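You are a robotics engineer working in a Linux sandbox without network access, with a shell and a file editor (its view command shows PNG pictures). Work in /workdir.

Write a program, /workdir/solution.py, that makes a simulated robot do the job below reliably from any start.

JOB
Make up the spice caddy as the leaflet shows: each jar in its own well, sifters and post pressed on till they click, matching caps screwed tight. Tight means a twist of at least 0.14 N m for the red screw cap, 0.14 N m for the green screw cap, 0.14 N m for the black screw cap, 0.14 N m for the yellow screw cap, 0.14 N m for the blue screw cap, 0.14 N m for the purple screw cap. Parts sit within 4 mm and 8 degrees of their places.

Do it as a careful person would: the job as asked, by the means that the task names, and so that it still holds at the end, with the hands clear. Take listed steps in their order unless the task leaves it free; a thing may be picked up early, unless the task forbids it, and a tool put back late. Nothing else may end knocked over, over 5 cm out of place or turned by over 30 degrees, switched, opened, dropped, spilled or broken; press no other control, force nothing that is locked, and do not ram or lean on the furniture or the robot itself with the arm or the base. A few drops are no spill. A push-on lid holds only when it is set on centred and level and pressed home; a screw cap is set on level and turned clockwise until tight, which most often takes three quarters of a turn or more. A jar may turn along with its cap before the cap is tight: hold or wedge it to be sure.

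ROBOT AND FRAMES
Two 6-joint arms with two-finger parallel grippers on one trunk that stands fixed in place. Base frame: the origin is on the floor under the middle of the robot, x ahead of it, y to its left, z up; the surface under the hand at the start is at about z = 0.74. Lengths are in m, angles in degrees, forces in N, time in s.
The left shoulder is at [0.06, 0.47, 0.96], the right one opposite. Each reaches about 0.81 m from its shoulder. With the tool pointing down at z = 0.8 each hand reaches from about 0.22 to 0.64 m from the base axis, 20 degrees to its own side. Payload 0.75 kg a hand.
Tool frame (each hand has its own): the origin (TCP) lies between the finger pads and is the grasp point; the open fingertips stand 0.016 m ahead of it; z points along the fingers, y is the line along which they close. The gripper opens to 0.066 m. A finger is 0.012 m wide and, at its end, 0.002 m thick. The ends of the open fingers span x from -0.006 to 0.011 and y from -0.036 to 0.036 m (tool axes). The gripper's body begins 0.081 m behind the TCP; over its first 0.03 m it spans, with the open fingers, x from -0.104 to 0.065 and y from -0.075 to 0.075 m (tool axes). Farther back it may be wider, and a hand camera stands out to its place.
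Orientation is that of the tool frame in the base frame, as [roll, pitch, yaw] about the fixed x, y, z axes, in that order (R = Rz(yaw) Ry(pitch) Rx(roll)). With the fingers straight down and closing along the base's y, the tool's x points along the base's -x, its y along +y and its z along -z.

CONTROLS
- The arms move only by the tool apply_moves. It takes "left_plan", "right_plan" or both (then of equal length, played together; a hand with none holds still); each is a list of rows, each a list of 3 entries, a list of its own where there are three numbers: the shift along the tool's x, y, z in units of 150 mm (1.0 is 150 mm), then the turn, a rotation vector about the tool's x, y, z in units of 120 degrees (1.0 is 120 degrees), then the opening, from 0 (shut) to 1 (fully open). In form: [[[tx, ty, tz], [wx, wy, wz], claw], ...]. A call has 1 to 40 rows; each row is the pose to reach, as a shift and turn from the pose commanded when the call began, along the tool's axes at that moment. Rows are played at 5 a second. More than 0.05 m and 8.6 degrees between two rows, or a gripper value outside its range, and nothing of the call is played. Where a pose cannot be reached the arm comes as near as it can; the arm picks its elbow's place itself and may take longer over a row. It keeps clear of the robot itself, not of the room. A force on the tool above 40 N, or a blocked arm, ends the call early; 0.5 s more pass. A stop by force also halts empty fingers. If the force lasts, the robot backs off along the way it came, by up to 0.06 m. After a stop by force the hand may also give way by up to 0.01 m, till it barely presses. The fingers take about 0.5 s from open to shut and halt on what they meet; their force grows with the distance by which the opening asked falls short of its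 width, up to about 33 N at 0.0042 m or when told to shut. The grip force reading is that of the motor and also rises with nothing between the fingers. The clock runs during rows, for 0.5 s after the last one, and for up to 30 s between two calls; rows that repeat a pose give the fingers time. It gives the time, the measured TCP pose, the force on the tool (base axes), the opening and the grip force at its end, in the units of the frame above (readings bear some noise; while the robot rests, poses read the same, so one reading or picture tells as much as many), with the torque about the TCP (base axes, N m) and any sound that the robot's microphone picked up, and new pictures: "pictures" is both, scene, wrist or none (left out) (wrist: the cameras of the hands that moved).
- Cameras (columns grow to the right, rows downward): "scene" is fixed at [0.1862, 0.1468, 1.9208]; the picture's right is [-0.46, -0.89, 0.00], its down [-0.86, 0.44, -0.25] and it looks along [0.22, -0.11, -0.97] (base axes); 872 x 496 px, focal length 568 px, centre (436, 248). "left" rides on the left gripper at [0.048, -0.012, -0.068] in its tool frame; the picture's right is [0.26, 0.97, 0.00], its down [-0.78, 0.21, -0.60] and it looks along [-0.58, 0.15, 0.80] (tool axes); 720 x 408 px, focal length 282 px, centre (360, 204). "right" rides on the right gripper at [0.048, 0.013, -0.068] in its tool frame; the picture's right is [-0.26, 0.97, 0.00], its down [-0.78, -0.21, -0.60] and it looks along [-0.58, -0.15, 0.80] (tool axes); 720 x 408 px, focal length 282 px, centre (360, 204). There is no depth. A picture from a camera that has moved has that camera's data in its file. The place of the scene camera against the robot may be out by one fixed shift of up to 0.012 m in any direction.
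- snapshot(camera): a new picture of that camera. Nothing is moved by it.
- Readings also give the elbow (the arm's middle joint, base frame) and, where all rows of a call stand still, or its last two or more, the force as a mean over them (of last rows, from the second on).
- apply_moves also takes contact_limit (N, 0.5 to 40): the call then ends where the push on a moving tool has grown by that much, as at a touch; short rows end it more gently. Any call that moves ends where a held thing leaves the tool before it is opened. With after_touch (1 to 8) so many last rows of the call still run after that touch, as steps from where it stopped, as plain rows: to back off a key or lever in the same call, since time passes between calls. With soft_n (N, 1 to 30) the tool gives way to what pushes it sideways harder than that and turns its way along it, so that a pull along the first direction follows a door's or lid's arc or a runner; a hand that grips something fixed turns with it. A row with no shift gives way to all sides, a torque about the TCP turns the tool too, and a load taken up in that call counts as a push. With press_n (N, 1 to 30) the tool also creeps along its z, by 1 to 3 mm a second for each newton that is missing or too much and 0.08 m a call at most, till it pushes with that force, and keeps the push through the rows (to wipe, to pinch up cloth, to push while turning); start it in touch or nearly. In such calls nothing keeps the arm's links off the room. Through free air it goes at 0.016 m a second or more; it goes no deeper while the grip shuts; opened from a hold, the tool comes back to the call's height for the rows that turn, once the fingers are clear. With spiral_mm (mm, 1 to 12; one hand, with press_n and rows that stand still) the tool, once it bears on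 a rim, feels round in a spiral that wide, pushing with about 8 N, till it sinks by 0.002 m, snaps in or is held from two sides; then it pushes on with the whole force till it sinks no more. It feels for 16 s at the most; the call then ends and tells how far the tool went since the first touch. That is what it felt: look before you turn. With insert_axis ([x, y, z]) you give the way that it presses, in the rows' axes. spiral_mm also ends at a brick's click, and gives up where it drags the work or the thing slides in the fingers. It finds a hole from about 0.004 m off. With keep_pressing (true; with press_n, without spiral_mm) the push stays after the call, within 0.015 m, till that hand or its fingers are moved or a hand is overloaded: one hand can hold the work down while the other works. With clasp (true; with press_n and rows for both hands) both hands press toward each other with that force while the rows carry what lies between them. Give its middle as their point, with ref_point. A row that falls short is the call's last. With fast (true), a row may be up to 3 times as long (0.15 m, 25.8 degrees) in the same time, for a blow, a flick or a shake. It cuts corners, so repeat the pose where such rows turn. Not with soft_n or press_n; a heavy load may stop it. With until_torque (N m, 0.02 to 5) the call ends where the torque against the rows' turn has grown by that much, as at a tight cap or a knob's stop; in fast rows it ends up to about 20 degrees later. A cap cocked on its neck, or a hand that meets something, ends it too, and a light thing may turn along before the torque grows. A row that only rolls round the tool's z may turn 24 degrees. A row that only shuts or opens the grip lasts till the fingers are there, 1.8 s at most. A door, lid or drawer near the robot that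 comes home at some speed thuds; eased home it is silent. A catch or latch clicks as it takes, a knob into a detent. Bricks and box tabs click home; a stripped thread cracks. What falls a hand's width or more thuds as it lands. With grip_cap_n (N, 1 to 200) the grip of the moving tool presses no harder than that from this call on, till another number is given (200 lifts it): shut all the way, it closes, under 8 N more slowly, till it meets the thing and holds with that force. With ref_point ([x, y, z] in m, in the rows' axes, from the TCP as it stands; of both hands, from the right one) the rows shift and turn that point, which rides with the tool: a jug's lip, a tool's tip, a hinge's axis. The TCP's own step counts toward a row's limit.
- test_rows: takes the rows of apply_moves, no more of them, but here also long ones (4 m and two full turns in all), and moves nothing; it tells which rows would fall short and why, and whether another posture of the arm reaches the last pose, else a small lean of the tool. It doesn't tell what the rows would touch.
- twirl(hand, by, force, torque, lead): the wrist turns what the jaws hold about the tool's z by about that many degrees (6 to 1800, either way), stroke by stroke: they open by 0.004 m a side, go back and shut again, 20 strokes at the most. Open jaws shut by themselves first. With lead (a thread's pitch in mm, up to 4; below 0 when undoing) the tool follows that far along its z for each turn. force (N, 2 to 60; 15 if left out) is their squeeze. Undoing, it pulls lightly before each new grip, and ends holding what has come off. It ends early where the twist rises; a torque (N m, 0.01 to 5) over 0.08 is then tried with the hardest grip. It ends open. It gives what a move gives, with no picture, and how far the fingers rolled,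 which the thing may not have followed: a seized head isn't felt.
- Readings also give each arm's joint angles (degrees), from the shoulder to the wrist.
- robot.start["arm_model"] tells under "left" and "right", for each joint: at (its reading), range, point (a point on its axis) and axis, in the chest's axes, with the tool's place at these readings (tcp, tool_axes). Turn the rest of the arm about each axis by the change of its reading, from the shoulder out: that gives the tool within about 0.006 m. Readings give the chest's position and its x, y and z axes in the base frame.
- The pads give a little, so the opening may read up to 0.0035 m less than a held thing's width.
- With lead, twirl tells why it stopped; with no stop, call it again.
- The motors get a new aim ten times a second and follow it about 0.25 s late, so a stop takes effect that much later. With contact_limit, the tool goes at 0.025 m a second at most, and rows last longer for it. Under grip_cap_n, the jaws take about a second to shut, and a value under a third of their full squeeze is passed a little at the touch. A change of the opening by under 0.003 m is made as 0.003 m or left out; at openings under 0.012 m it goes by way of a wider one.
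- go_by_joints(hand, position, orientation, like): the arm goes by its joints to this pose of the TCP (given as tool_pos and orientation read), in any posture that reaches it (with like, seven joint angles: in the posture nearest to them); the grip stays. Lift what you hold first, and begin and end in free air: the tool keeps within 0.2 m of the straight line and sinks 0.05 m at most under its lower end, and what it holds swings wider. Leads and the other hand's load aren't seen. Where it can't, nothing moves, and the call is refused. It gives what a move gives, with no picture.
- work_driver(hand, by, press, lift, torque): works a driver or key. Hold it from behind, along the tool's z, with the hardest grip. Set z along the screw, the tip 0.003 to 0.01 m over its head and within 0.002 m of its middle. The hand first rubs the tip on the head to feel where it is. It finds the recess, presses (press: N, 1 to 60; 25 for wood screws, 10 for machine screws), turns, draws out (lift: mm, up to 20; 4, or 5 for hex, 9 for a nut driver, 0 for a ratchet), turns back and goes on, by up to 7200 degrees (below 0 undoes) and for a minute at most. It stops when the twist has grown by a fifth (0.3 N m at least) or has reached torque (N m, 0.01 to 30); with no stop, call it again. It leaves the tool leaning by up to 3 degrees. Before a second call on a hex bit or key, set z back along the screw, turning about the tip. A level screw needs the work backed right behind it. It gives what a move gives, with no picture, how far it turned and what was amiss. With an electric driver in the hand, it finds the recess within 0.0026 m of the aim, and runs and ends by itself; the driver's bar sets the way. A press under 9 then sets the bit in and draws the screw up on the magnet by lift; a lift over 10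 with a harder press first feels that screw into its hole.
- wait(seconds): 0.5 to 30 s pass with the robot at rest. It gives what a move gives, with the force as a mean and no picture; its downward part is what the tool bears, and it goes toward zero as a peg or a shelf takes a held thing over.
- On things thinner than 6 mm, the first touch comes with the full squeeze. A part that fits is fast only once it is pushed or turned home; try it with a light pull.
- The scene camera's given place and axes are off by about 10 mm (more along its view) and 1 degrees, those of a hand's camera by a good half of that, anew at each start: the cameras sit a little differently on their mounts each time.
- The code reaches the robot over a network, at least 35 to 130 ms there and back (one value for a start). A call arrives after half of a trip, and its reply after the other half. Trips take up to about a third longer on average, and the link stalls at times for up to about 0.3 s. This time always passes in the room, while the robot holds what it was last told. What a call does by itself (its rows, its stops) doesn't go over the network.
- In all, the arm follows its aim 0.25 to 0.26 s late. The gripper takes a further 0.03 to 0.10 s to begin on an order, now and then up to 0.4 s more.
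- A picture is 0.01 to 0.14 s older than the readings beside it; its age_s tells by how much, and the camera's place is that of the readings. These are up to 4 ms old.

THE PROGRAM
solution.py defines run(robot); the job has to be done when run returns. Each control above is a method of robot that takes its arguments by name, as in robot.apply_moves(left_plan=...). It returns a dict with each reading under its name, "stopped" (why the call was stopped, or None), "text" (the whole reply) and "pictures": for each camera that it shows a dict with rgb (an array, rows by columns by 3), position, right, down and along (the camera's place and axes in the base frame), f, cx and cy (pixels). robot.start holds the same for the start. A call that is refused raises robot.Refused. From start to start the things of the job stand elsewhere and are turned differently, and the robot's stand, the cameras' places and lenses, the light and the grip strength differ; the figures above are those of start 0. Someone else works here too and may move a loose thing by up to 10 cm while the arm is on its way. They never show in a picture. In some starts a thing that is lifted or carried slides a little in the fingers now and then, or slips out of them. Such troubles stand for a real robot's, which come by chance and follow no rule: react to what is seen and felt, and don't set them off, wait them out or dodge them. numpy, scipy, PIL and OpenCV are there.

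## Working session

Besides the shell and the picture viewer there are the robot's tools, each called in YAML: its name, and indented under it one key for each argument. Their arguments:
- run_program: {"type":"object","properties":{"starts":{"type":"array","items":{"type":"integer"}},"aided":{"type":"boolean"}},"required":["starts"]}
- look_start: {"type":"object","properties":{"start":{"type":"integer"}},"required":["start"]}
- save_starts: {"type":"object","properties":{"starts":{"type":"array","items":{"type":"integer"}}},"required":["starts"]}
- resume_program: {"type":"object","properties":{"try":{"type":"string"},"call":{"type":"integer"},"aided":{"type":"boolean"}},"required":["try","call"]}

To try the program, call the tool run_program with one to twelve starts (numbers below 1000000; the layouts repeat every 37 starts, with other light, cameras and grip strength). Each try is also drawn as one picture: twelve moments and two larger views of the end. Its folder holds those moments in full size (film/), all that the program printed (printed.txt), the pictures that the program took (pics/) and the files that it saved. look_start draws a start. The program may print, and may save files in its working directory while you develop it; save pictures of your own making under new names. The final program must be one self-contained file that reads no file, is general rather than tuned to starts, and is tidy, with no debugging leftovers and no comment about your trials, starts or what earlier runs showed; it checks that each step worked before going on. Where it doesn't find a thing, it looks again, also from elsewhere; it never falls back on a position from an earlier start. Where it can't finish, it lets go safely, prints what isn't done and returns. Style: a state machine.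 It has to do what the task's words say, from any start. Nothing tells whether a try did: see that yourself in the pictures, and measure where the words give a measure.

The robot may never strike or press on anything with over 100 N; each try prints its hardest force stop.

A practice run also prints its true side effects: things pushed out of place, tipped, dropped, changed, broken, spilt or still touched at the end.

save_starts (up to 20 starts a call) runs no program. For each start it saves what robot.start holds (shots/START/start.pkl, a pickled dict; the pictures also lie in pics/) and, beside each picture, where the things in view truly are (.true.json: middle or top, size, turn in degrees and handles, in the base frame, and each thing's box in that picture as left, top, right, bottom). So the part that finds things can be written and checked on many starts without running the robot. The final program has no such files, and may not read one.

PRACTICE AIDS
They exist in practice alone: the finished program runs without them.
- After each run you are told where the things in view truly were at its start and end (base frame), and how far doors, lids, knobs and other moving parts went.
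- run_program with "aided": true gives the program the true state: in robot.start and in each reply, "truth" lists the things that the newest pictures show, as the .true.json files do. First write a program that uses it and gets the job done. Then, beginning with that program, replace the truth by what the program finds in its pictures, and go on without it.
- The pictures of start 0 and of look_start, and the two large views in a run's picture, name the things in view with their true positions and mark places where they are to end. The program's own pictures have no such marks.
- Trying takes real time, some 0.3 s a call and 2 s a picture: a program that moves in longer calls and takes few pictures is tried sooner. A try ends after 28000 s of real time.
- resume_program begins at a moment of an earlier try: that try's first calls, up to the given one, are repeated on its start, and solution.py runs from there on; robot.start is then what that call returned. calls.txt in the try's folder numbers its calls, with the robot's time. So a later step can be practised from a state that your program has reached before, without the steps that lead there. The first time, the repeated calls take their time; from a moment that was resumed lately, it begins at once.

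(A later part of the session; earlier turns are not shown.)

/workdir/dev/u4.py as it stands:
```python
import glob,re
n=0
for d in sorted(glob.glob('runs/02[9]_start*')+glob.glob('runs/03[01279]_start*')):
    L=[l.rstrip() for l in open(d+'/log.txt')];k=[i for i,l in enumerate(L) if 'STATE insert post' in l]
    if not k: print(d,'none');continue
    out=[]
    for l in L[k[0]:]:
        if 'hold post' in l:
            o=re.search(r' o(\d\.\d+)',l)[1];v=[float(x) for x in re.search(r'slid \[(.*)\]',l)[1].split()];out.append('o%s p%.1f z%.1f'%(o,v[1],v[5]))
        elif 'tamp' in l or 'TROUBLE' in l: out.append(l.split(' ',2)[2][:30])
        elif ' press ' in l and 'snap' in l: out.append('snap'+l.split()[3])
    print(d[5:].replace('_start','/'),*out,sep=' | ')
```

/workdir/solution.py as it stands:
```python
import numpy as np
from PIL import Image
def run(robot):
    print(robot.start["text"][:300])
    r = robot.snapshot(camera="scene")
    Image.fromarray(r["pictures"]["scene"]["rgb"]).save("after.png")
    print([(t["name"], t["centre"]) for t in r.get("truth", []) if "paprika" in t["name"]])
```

```bash
cd /workdir && cp src_final_038.py solution.py; cat src/f_plan.py | sed -n 1,240p
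```

```text
# ---------------------------------------------------------------- the room

# Solids of each kind of thing: middle, half size and the radius of the upright edges.
SOLIDS = {
    "jar": [((0, 0, JAR_BODY / 2), (JAR_HALF, JAR_HALF, JAR_BODY / 2), .004), ((0, 0, .093), (.019, .019, .011), .019)],
    "sifter": [((0, 0, SIFTER_TOP / 2), (SIFTER_RADIUS, SIFTER_RADIUS, SIFTER_TOP / 2), SIFTER_RADIUS)],
    "cap": [((0, 0, CAP_TOP / 2), (CAP_RADIUS, CAP_RADIUS, CAP_TOP / 2), CAP_RADIUS)],
    "post": [((0, 0, .014), (.016, .016, .014), .016), ((0, 0, .07), (.009, .009, .05), .009),
             ((0, 0, .13), (.016, .016, .014), .016)],
    "caddy": [((0, 0, CADDY_TOP / 2), (*CADDY_HALF, CADDY_TOP / 2), 0),
              ((0, 0, PIN_TOP / 2), (.006, .006, PIN_TOP / 2), 0)],
    "pad": [((0, 0, 0), (*PAD_HALF, PAD - 0.003), .012)],
    "leaflet": [((.12 + x / 2, 0, z / 2), (.12 - x / 2, LEAFLET_HALF[1] + LEAFLET_MARGIN, z / 2), 0)
                for z in (.03, .06, .09, .13, .18, .26) for x in [0.85 * (z - .03) * np.tan(LEAFLET_LEAN)]],
}
TALLEST = TABLE + PAD + JAR_TOP
SIGHT = 0.08
MOST_FAILURES, MOST_MOVES = 8, 10
SEAT_HEIGHT = {"jar": WELL_FLOOR, "sifter": 0.095, "cap": -0.006, "post": CADDY_TOP}
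FLAT_WITHIN = {"jar": 5, "sifter": 10, "cap": 8, "post": 2}


def box_distance(points, middle, half, corner=0.0):
    beyond = abs(points - middle) - half + (corner, corner, 0)
    level = norm(np.maximum(beyond[..., :2], 0), axis=-1) + np.minimum(beyond[..., :2].max(-1), 0) - corner
    height = beyond[..., 2]
    return np.hypot(np.maximum(level, 0), np.maximum(height, 0)) + np.minimum(np.maximum(level, height), 0)


def distance_to(kind, points):
    return np.min([box_distance(points, *solid) for solid in SOLIDS[kind]], 0)


class Part:
    """A thing on the table; its pose is None while it is in a hand or not known.

    It is home once it has clicked or come tight, and done once that has been checked.
    """

    def __init__(self, kind, name="", pose=None):
        self.kind, self.name, self.pose = kind, name, pose
        self.last_seen, self.home, self.done = None, False, False
        self.moves, self.failures, self.trouble = 0, 0, ""

    def __str__(self):
        return f"{self.name.lower()} {self.kind}".strip()

    @property
    def step(self):
        """The leaflet's step in which the part is fitted."""
        return 2 + (self.name in SPICES[3:]) if self.kind == "jar" else {"sifter": 4, "cap": 5, "post": 6}[self.kind]

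    @property
    def rank(self):
        """Within a step, troublesome parts come last; one that is under way, or stands upright, comes first."""
        return self.step, self.failures // 2 + self.moves // 4, -self.moves, tilt_of(self.pose) > 45

    @property
    def given_up(self):
        return self.failures > MOST_FAILURES or self.moves > MOST_MOVES

    @property
    def centre(self):
        return centre_of(self.kind, self.pose)

    def lose(self):
        self.last_seen, self.pose = self.centre, None


class Room:
    """What is known of the table and the things on it.

    Till they have been made out, the wall and the leaflet are kept well clear of.
    """

    def __init__(self, fitter):
        self.fitter, self.front, self.wall = fitter, 0.2, 0.59
        self.chance = np.random.default_rng(0)
        self.caddy, self.leaflet, self.pads = Part("caddy"), Part("leaflet", pose=shift(0.66, 0.08, TABLE)), []
        self.loose = [Part(kind, name) for kind in ("jar", "sifter", "cap") for name in SPICES] + [Part("post")]

    def part(self, kind, name):
        return next(p for p in self.loose if (p.kind, p.name) == (kind, name))

    def base_of(self, part):
        """The thing that a part is fitted to."""
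        below = {"sifter": "jar", "cap": "sifter"}.get(part.kind)
        return self.part(below, part.name) if below else self.caddy

    def seat_of(self, part):
        """The pose in which a part is let go of; a cap has yet to be screwed down from there."""
        place = WELLS[part.name] if part.kind == "jar" else TCP
        return levelled(self.base_of(part).pose @ shift(*place + UP * SEAT_HEIGHT[part.kind]))

    def on_caddy(self, part):
        return part.pose is not None and (abs(carry(inv(self.caddy.pose), part.centre)[:2]) < CADDY_HALF).all()

    def on_seat(self, part):
        """Whether the part is on its seat, though perhaps not yet home."""
        return part.done or (self.is_due(part) and tilt_of(part.pose) < 20
                             and norm((part.pose - self.seat_of(part))[:3, 3]) < 0.012)

    def is_due(self, part):
        return not part.done and not part.given_up and (self.base_of(part).done or self.base_of(part) is self.caddy)

    def move_caddy(self, pose):
        for part in filter(self.on_caddy, self.loose):
            part.pose = pose @ inv(self.caddy.pose) @ part.pose
        self.caddy.pose = pose

    def settled(self, kind, pose):
        """The pose, put flat on the table or pad if it all but is."""
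        flat = levelled(pose)
        gap = TABLE + floor_of(kind, flat) - self.ground(centre_of(kind, flat))
        level = abs(pose[2, :3]).max() > np.cos(rad(FLAT_WITHIN[kind]))
        return shift(z=-gap) @ flat if level and abs(gap) < 0.004 else pose

    def things(self, without=()):
        return [p for p in (self.caddy, self.leaflet, *self.loose) if p.pose is not None and p not in without]

    def distances(self, points, without=(), ground=True):
        """From each point to the nearest obstacle, up to SIGHT. The table may be all but touched."""
        x, y, z = np.moveaxis(points, -1, 0)
        fixed = [np.full(x.shape, SIGHT), self.wall + 0.004 - y,
                 box_distance(points, (self.front, self.wall, 1.015), (0.265, 0.057, 0.02)),
                 box_distance(points, (0, 0, 0), (0.175, 1, 0.845)),
                 *(box_distance(points, shoulder, (0.07, 0.07, 0.12), 0.07) for shoulder in SHOULDERS.values()),
                 np.maximum(y - self.wall + TABLE_WIDTH + 0.05, z - TALLEST)]
        nearest = np.min(fixed + [z - TABLE + 0.003] * ground, 0)
        for thing in self.things(without) + self.pads * ground:
            size = SIGHT + max(norm(np.abs(middle) + half) for middle, half, _ in SOLIDS[thing.kind])
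            origin = thing.pose[:3, 3]
            near = (abs(x - origin[0]) < size) & (abs(y - origin[1]) < size) & (z < origin[2] + size)
            if near.any():
                nearest[near] = np.minimum(nearest[near], distance_to(thing.kind, carry(inv(thing.pose), points[near])))
        return nearest

    def clearance(self, arm, joints, opening, without=(), load=None, ground=True):
        """How near the arm comes to anything at each posture; load holds points that ride with the tool."""
        points, radii = arm_points(arm, joints, opening, load)
        return (self.distances(points, without, ground) - radii).min(-1)

    def ground(self, points, near=0.0):
        """The height of the table or pad under points."""
        under = [distance_to("pad", carry(inv(pad.pose), points) * (1, 1, 0)) < near for pad in self.pads]
        return TABLE + PAD * np.any(under + [np.zeros(points.shape[:-1], bool)], 0)


@lru_cache(None)
def hand_model(wedging):
    """Points on the hand (tool frame), how each goes along y with the opening, and their radii.

    Fingers that may wedge a neighbour aside count as being as thin as their tips.
    """
    sections = np.array(FINGER_SECTIONS)[::-1]
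    sections[:, 3] = np.maximum(sections[:, 3] - 0.014 * wedging, sections[-1, 3])
    finger = []
    for z in (.016, .009, .001, -.008, -.018, -.029, -.041, -.055, -.069):
        low, high, thick = (np.interp(z, sections[:, 0], sections[:, k]) for k in (1, 2, 3))
        finger += [(low, 0, z), (high, 0, z), (low, .7 * thick, z), (high, .7 * thick, z), ((low + high) / 2, thick, z)]
    rim = grid(np.linspace(-1, 1, 5), np.linspace(-1, 1, 5), (0,))
    rim = rim[abs(rim).max(1) == 1]
    body = np.r_[grid((-.026, .026), np.linspace(-.06, .06, 9), (-.081,)),
                 grid(np.linspace(-.026, .026, 5), (-.075, .075), (-.081, -.104)),
                 rim * (.013, .036, 0) + (.053, 0, -.066), grid((.067,), (-.036, 0, .036), (-.095,)),
                 rim * (.021, .023, 0) + (-.083, 0, -.098), grid((-.104,), (-.023, 0, .023), (-.111, -.124, -.137))]
    wrist = grid((0,), (0,), (-.125, -.16, -.2))
    counts = [len(finger), len(finger), len(body), len(wrist)]
    return (np.r_[finger, np.multiply(finger, (1, -1, 1)), body, wrist],
            np.repeat([0.5, -0.5, 0, 0], counts)[:, None] * (0, 1, 0), np.repeat([0, 0, 0, 0.036], counts))


def arm_points(arm, joints, opening, load=None):
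    """Balls that cover the hand, its load and the forearm at each posture: middles and radii."""
    points, spread, radii = hand_model(arm.wedging)
    poses = arm.tool_at(joints)
    wrist, elbow = carry(poses, -UP * HAND)[:, None], elbow_of(arm.side, joints)[:, None]
    groups = [carry(poses, points + spread * np.reshape(opening, (-1, 1, 1))),
              wrist + (elbow - wrist) * np.linspace(0.15, 1, 6)[:, None],
              carry(poses, np.zeros((0, 3)) if load is None else load)]
    return np.concatenate(groups, 1), np.r_[radii, np.full(6, 0.034), np.zeros(groups[2].shape[1])]


def load_of(arm):
    return carry(arm.in_hand, hull_of(arm.held.kind)) if arm.held else None


def route(room, arm, goal, lowest=0.0):
    """A clear path of joint readings to the goal's, no higher than it needs to be, or None."""
    ends, load, opening = np.array([arm.read, goal]), load_of(arm), max(arm.width, arm.claw * WIDEST)
    poses, at_ends = arm.tool_at(ends), room.clearance(arm, ends, opening, load=load)

    def climb(pose, height):
        top = arm.within_reach(shift(z=max(0, height - pose[2, 3])) @ pose)
        return arm.joints_for(between(pose, top, 4)[1:])

    def judged(vias):
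        """How much clearance the path through the vias lacks, whether it is safe, and the path."""
        path = in_steps(np.r_[ends[:1], np.clip(vias, JOINT_LOW, JOINT_HIGH), ends[1:]], rad(1))
        marks = carry(arm.tool_at(path), grid((-.1, .1), (0,), (0, .05)))
        travel = norm(np.diff(marks, axis=0), axis=2).max(1)
        samples = resampled(np.c_[path, np.r_[0, np.cumsum(travel)]], travel / 0.015)
        gone, clear = samples[:, 6], room.clearance(arm, samples[:, :6], opening, load=load)
        needed = np.minimum(0.022, np.minimum(at_ends[0] + gone * 0.1, at_ends[1] + gone[::-1] * 0.1) - 0.005)
        lack = np.maximum(0, needed - clear)
        return (lack ** 2).sum(), lack.max() < 0.014 and clear.min() > min(0.004, *at_ends) - 0.002, path, vias

    best = (np.inf,)
    heights = np.arange(max(poses[:, 2, 3].min(), lowest), 1.1, 0.03)
    for tucked, height in itertools.product((False, True), np.r_[heights, 1.1]):
        rise, fall = climb(poses[0], height), climb(poses[1], height)[::-1]
        middle = (rise[-1] + fall[0]) / 2
        if tucked:
            middle[1:5] = inverse(arm.side, frame(pointing(0), np.r_[arm.shoulder[:2] + (0.36, 0), height]))[1:5]
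        best = min(best, judged(np.r_[rise, [middle], fall]), key=by_cost)
        if best[0] == 0:
            break
    for _ in range(250):
        if best[0] < 0.003 ** 2:
            break
        bump = np.exp(-0.5 * ((np.arange(7) - room.chance.integers(7)) / room.chance.uniform(0.3, 1.5)) ** 2)
        best = min(best, judged(best[3] + np.outer(bump, room.chance.normal(0, rad([3, 3, 3, 7, 6, 10])))), key=by_cost)
    if best[0]:  #D
        D("route margin", round(best[0] ** .5, 4), best[1], _, at_ends.round(3), poses[:, :3, 3].round(2).tolist())  #D
    return best[2] if best[1] else None


# ---------------------------------------------------------------- grasps and places

class Grasps:
    """The ways to hold one kind of part: tool poses in its frame, openings and costs."""

    def __init__(self, kind):
        rows = []

        def add(spins, pitches, spot, pinch, width, cost, cants=(0,)):
            for spin, pitch, cant, spare in itertools.product(rad(spins), pitches, cants, (0.021, 0.01)):
                rotation = turn(2, spin) @ turn(1, np.pi - rad(pitch))
                square, canted = (frame(rotation @ turn(0, rad(c)), spot) @ shift(*-np.array(pinch)) for c in (0, cant))
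                rows.append((canted, square, width, min(WIDEST, width + spare), pitch,
```

```bash
cd /workdir && cat src/f_plan.py | sed -n 240,520p
```

```text
                rows.append((canted, square, width, min(WIDEST, width + spare), pitch,
                             cost(pitch) + abs(cant) / 8 + (spare < 0.02) * 0.9))

        def slanting(pitch):
            return (pitch / 25) ** 2

        all_round, square_on = np.arange(0, 360, 15), np.arange(0, 360, 90)
        leans = np.r_[0, np.kron((10, 20, 30, 39, 46, 54, 62, 70), (1, -1))]
        sideways, from_below = np.kron((75, 90, 105, 120), (1, -1)), np.kron((126, 134, 141), (1, -1))
        if kind == "jar":
            def awkward(pitch):
                return abs(pitch) / 40 + 2.5 * (-65 < pitch < 0)
            add(square_on, np.arange(-30, 31, 15), UP * 0.072, (-0.005, 0, 0), 2 * JAR_HALF, awkward)
            add(square_on, np.r_[-135:-29:15, 30:136:15], UP * 0.058, TCP, 2 * JAR_HALF, awkward, (0, 12, -12))
            add(square_on, np.arange(45, 136, 15), UP * 0.058, UP * 0.009, 2 * JAR_HALF, lambda p: 4 + p / 40)
            add(square_on, (-135, -120, -90, 90, 120, 135), UP * 0.024, TCP, 2 * JAR_HALF, lambda p: 7, (0, 12, -12))
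        elif kind == "sifter":
            add(all_round, leans, UP * 0.0075, (0.0025, 0, 0.0112), 2 * SIFTER_RADIUS, slanting)
            add(all_round, sideways, UP * 0.006, (0.002, 0, 0.006), 2 * SIFTER_RADIUS, slanting)
            add(all_round, from_below, UP * 0.004, (0.0025, 0, 0.0112), 2 * SIFTER_RADIUS, lambda p: 25)
        elif kind == "cap":
            add(all_round, leans, UP * 0.015, (0.001, 0, 0.004), 2 * CAP_RADIUS, slanting)
            add(all_round, np.r_[sideways, from_below], UP * 0.012, (0.002, 0, 0.006), 2 * CAP_RADIUS, slanting)
            add(all_round, (46, -46, 54, -54), UP * 0.018, (0.002, 0, 0.01), 2 * CAP_RADIUS, lambda p: 9)
        elif kind == "post":
            pitches = np.r_[-120:-14:15, 0:121:15]
            add(all_round, pitches, UP * 0.13, (0.001, 0, 0.004), 0.032, lambda p: abs(p) / 90 + 0.5 * (p < 0))
            for height, depth in itertools.product((0.05, 0.072), (0.003, 0.011)):
                add(all_round, pitches[abs(pitches) >= 60], UP * height, (0.002, 0, depth), 0.016,
                    lambda p: 1 + 80 * depth)
        else:
            add((90, 270), leans, (-0.04, -0.046, CADDY_TOP - 0.001), TCP, 0.035, lambda p: (p / 30) ** 2)
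        self.poses, self.squared, self.widths, self.openings, self.pitches, self.costs = map(np.array, zip(*rows))


grasps_of = lru_cache(None)(Grasps)
BACK_OFF = {"jar": 0.065, "sifter": 0.04, "cap": 0.05, "post": 0.05, "caddy": 0.05}
SINK = {"jar": CADDY_TOP - WELL_FLOOR, "sifter": 0.009, "cap": 0.018, "post": PIN_TOP - CADDY_TOP, "caddy": 0.0}
HOVER = {"jar": 0.045, "sifter": 0.025, "cap": 0.034, "post": 0.115, "caddy": 0.012}
FITTING_PITCHES = {"jar": (0, 45), "sifter": (-20, 20), "cap": (-20, 20), "post": (-15, 15), "caddy": (-90, 90)}


def posture_cost(arm, poses):
    """Small for tool poses that the arm takes with ease, infinite for those it cannot take."""
    joints = arm.joints_for(poses)
    spare, lean = deg(joint_room(joints)), 180 - tilt_of(poses)
    cost = np.maximum(0, 1 - spare / 12) + (np.maximum(0, lean - 35) / 25) ** 2 + (joints[..., 3] / 2.5) ** 2
    cost += sum(2 * np.exp(-(norm(joints - posture, axis=-1) / rad(35)) ** 2) for posture in arm.shunned[-4:])
    return np.where((spare > (0.6 if arm.wedging else 2)) & (lean < 68), cost + 0.1 * abs(joints[..., 5]), np.inf)


def crowding_cost(room, arm, poses, backs, openings, without):
    """The cost of coming near things on the straight ways between tool poses and poses farther back."""
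    clear = np.min([room.clearance(arm, arm.joints_for(poses + (backs - poses) * t), openings, without, ground=False)
                    for t in (0, 0.3, 0.65, 1)], 0)
    points, radii = arm_points(arm, arm.joints_for(poses), openings)
    above = (points[..., 2] - radii - room.ground(points, 0.005)).min(1)
    under_sill = np.clip((points[..., 1].max(1) - room.wall + 0.07) / 0.03, 0, 1.5)
    cost = (np.maximum(0, 0.016 - clear) / 0.007) ** 2 + (np.maximum(0, 0.002 - above) / 0.003) ** 2 + under_sill
    return np.where((clear > 0.002) & (above > -0.001), cost, np.inf)


def best_of(room, arm, holds, goals, prices, rise, without):
    """The cheapest pair of a hold and a goal for a part, to be set down from rise above it."""
    poses = goals[None] @ holds[0][:, None]
    costs = holds[2][:, None] + prices + posture_cost(arm, poses)
    costs[~arm.reaches(shift(z=rise) @ poses)] = np.inf
    order, best = cheapest(costs.ravel(), 1200), (np.inf, 0, None)
    for start in range(0, len(order), 100):
        i, j = np.unravel_index(order[start:start + 100], costs.shape)
        if costs[i[0], j[0]] >= best[0] - 0.1:
            break
        backs = shift(z=0.05) @ poses[i, j], poses[i, j] @ shift(z=-0.05)
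        total = costs[i, j] + np.maximum(*(crowding_cost(room, arm, poses[i, j], back, holds[1][i] + 0.01, without)
                                           for back in backs))
        if total.min() < best[0]:
            best = total.min(), i[total.argmin()], goals[j[total.argmin()]]
    return best


def best_place(room, arm, part, holds, seat, avoid=()):
    """The cheapest way to put a part on its seat, or else down: (cost, hold's index, the part's pose).

    holds are tool poses in the part's frame, with the widths and the costs of these grips.
    """
    if seat is not None:
        goals = spun(seat, {"jar": 4, "caddy": 1}.get(part.kind, 24))
        beneath = [p for p in room.loose if p.done and p.name == part.name]
        return best_of(room, arm, holds, goals, 0, HOVER[part.kind] - 0.004, [part] + beneath)
    if part.kind in TOPS:
        return flat_place(room, arm, part, holds, avoid)
    best = (np.inf, 0, None)
    for places in (standing_places, lying_places):
        if best[0] > 8:
            best = min(best, best_of(room, arm, holds, *places(room, arm, part, avoid), 0.012, [part]), key=by_cost)
    return best


def flat_place(room, arm, part, holds, avoid):
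    """The cheapest way to put down a sifter or cap: flat, else rim first, or on edge if it is held from below."""
    tools = holds[0]
    pitches, middle = np.arctan2(tools[:, 2, 0], -tools[:, 2, 2]), frame(origin=centre_of(part.kind, inv(tools)))
    tips = np.sign(pitches) * np.where(abs(pitches) > rad(97), np.pi / 2, np.maximum(0, abs(pitches) - rad(46)))
    tipped = tools @ middle @ frame(turn(1, -tips)) @ inv(tools @ middle)
    tipped[:, 2, 3] -= TABLE + floor_of(part.kind, tipped)
    places = standing_places(room, arm, part, avoid)
    cost, i, place = best_of(room, arm, (tipped @ tools, *holds[1:]), *places, 0.012, [part])
    return cost, i, None if place is None else place @ tipped[i]


def toppled(kind, pose):
    """How a sifter or cap comes to rest that is let go of on its rim."""
    axis, pivot = pose[:3, 2], frame(origin=min(carry(pose, hull_of(kind)), key=itemgetter(2)))
    rest = unit(axis * (1, 1, 0)) if abs(axis[2]) < 0.5 else UP * np.sign(axis[2])
    return pivot @ frame(swing(axis, rest)) @ inv(pivot) @ pose


def usable_grasps(room, arm, part, pose, among=slice(None)):
    """The indices and costs of the best grasps by which the arm can take the part at this pose."""
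    grasps = grasps_of(part.kind)
    poses = pose @ grasps.poses
    backs = poses @ shift(z=-BACK_OFF[part.kind])
    costs = np.where(arm.reaches(backs), grasps.costs + posture_cost(arm, poses), np.inf)
    chosen = cheapest(costs, len(costs))[among]
    for some in np.array_split(chosen, len(chosen) // 150 + 1) if len(chosen) else ():
        costs[some] += crowding_cost(room, arm, poses[some], backs[some], grasps.openings[some], [part])
    chosen = chosen[cheapest(costs[chosen], 80)]
    return chosen, costs[chosen]


def wedging_grasps(room, arm, part):
    """Grasps for which the fingers may wedge a neighbour aside, graze the table and come close to the leaflet."""
    leaflet = room.leaflet.pose
    side = np.sign(carry(inv(leaflet), part.centre)[1])
    arm.wedging, room.leaflet.pose = True, leaflet @ shift(y=-side * LEAFLET_MARGIN)
    found = usable_grasps(room, arm, part, shift(z=0.002) @ part.pose)
    arm.wedging, room.leaflet.pose = False, leaflet
    return found


def spun(poses, count):
    return (poses[..., None, :, :] @ frame(turn(2, np.arange(count) * 2 * np.pi / count))).reshape(-1, 4, 4)


def free_places(room, part, places, avoid):
    """The cost of the clutter round each pose of a part; infinite where it cannot rest."""
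    core = carry(places, np.outer(np.linspace(0.15, 0.85, 3), UP) * HEIGHTS[part.kind])
    around = (core[:, :, None] + turn(2, np.arange(8) * np.pi / 4)[:, :, 0] * 0.034).reshape(len(core), -1, 3)
    free = np.min([room.distances(core, [part], ground=False)]
                  + [distance_to("caddy", carry(inv(pose), core)) - 0.015 for pose in avoid], 0).min(1)
    good = (free > 0.038) & (np.ptp(room.ground(around), axis=1) == 0) & (around[..., 0].min(1) > room.front)
    away = norm(core[:, 1] - part.last_seen, axis=1)
    return np.where(good, 40 * (SIGHT - free) + 0.5 * away + part.moves * (away < 0.05), np.inf)


def cheapest(costs, count):
    return np.argsort(costs)[:min(count, np.isfinite(costs).sum())]


def table_spots(room, arm):
    spots = grid(np.arange(room.front + 0.04, 0.68, 0.02), np.arange(-0.4, room.wall - 0.085, 0.02), (TABLE,))
    spots = spots[norm((spots - arm.shoulder)[:, :2], axis=1) < 0.7]
    return np.c_[spots[:, :2], room.ground(spots)]


def standing_places(room, arm, part, avoid):
    """Free, level places from which the fitting hand can take the part upright: poses and costs."""
    places = frame(origin=table_spots(room, arm))
    radius = norm((places[:, :3, 3] - room.fitter.shoulder)[:, :2], axis=1)
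    costs = 3 + free_places(room, part, places, avoid) + np.interp(radius, (0, 0.33, 0.5, 0.75), (6.6, 0, 0, 3))
    if not len(avoid):
        costs += np.select([radius < 0.64, radius < 0.64 + 0.01 * part.failures], [0, 3], np.inf)
    chosen, turns = cheapest(costs, 60)[::3], 16
    places, costs = spun(places[chosen], turns).reshape(-1, turns, 4, 4), costs[chosen, None] + np.zeros(turns)
    distinct = turns // 4 if part.kind == "jar" else 1
    out_of_reach = 3 if len(avoid) else 12 if arm.held or tilt_of(part.pose) > 20 else np.inf
    for i, k in np.ndindex(len(places), distinct):
        taking = usable_grasps(room, room.fitter, part, places[i, k], slice(0, 120 // distinct, 5 - distinct))[1]
        costs[i, k::distinct] += taking.min(initial=out_of_reach)
    return places.reshape(-1, 4, 4), costs.ravel()


def lying_places(room, arm, part, avoid):
    """Free places to lay the part down, best so that the fitting hand can take it slantwise by its top."""
    lying = on_its_side(part.kind)
    grasps, spots, count = grasps_of(part.kind), table_spots(room, arm), 4 if part.kind == "jar" else 24
    from_above = (lying @ grasps.poses)[:, 2, 2] < 0.001 - np.sin(rad(grasps.pitches))
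    poses, prices = [], []
    for heading in rad(np.arange(0, 360, 30)):
        places = frame(turn(2, heading), spots) @ lying
        clutter = free_places(room, part, places, avoid)
        places, clutter = places[np.isfinite(clutter)], clutter[np.isfinite(clutter)]
        for pitch, price in ((45, 6), (75, 13), (105, 18)):
            grasp = np.where(from_above & (grasps.pitches == pitch), grasps.costs, np.inf).argmin()
            tools = places @ grasps.poses[grasp]
            backs = tools @ shift(z=-BACK_OFF[part.kind])
            costs = price + clutter + posture_cost(room.fitter, np.array([tools, backs])).mean(0)
            some = cheapest(costs, 30)
            if len(some):
                costs = costs[some] + crowding_cost(room, room.fitter, tools[some], backs[some], 0.054, [part])
                poses += list(spun(places[some[cheapest(costs, 5)]], count))
                prices += list(np.repeat(costs[cheapest(costs, 5)], count))
    return np.reshape(poses, (-1, 4, 4)), np.array(prices)


def plan_move(room, arms, part, seat, avoid=()):
    """How to take the part to its seat, or else to a handier place: (arm, grasp's index, seat or None)."""
    grasps, plans = grasps_of(part.kind), []
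    usable = [(arm, *usable_grasps(room, arm, part, part.pose)) for arm in arms]
    if part.failures and not any(len(chosen) for _, chosen, _ in usable):
        usable = [(arm, *wedging_grasps(room, arm, part)) for arm in arms]
    for to_seat in (True, False) if seat is not None else (False,):
        for arm, chosen, costs in (u for u in usable if len(u[1])):
            if to_seat:
                pitches = grasps.pitches[chosen]
                costs = np.where(pitches == np.clip(pitches, *FITTING_PITCHES[part.kind]), costs, np.inf)
            cost, i, _ = best_place(room, arm, part, (grasps.squared[chosen], grasps.widths[chosen], costs),
                                    seat if to_seat else None, avoid)
            if np.isfinite(cost):
                plans.append((cost, arm, chosen[i], seat if to_seat else None))
        if part.kind == "caddy" or (plans and (part.moves or min(plan[0] for plan in plans) < 4)):
            break
    D("plans", str(part), [(round(float(c), 1), a.side, int(grasps.pitches[g]), s is not None) for c, a, g, s in plans])  #D
    return min(plans, key=by_cost)[1:] if plans else None


def well_reach(poses):
    """For caddy poses, the distance from the left shoulder to the farthest well."""
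    return norm((carry(poses, list(WELLS.values())) - SHOULDERS["left"])[..., :2], axis=-1).max(-1)


WELL_REACH = 0.583


def caddy_berth(room):
    """Where to slide the caddy so that the left hand can point straight down at every well."""
    start, best = room.caddy.pose, (np.inf, None)
    yaw = yaw_of(start)
    options = grid(np.arange(room.front + 0.09, 0.56, 0.005), np.arange(-0.02, 0.26, 0.005),
                   yaw + np.clip(-np.pi / 2 - yaw, -rad(20), rad(20)) * np.array([0, 0.5, 1]))
    poses = frame(turn(2, options[:, 2]), np.c_[options[:, :2], np.full(len(options), TABLE)])
    rims = carry(poses, hull_of("caddy")[::2] * (1, 1, 0))
    gaps = np.min([distance_to("pad", carry(inv(pad.pose), rims)).min(1) for pad in room.pads]
                  + [rims[..., 0].min(1) - room.front + 0.005], 0)
    costs = (10 * norm(poses[:, :3, 3] - start[:3, 3], axis=1) + abs(options[:, 2] - yaw)
             + 150 * np.maximum(0, 0.016 - gaps) + 150 * np.maximum(0, well_reach(poses) - WELL_REACH + 0.012))
    costs[(gaps < 0.002) | (well_reach(poses) > WELL_REACH)] = np.inf
    for k in np.argsort(costs)[:min(150, np.isfinite(costs).sum())]:
        cost = costs[k] + 0.4 * len(in_the_way(room, poses[k]))
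        if cost < best[0]:
            best = cost, poses[k]
    return best[1]


def in_the_way(room, berth):
    """The loose parts that lie on the caddy, or that it would meet on its way to the berth."""
    track, parts = inv(between(room.caddy.pose, berth, 8)), []
    for part in room.loose:
        if part.pose is not None and not room.on_seat(part):
            gaps = distance_to("caddy", carry(track @ part.pose, hull_of(part.kind)) * (1, 1, 0) + UP * 0.02).min(1)
            if gaps.min() < np.clip(gaps[0] - 0.002, 0.004, 0.014):
                parts.append(part)
    return parts
```

```bash
cd /workdir && ls && wc -l src/* && cat build.py
```

```text
build.py
dev
dry_a.txt
dry_b.txt
dry_c.txt
dry_d.txt
pics
runs
shots
solution.py
src
src_bak_023
src_bak_024
src_bak_025
src_bak_028
src_bak_029
src_bak_031
src_bak_032
src_bak_036
src_final_036.py
src_final_038.py
start0
v
   161 src/a_head.py
   193 src/b_print.py
   413 src/c_fit.py
   248 src/d_find.py
   228 src/e_arm.py
   504 src/f_plan.py
   291 src/g_scout.py
   486 src/h_job.py
  2524 total
"""python3 build.py [final | resume TRY CALL]"""
import glob,sys,re
s='\n\n'.join(open(f).read().rstrip()+'\n' for f in sorted(glob.glob('/workdir/src/*.py')))
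if 'final' in sys.argv: s=''.join(l for l in s.splitlines(True) if not l.rstrip().endswith('#D'))
else:
    s+=open('/workdir/dev/tail.py').read()
    if 'resume' in sys.argv: s=s.replace('RESUME = None','RESUME = (%r, %s)'%tuple(sys.argv[2:4]))
compile(s,'solution.py','exec');open('/workdir/solution.py','w').write(s);print(len(s.splitlines()),'lines')
```

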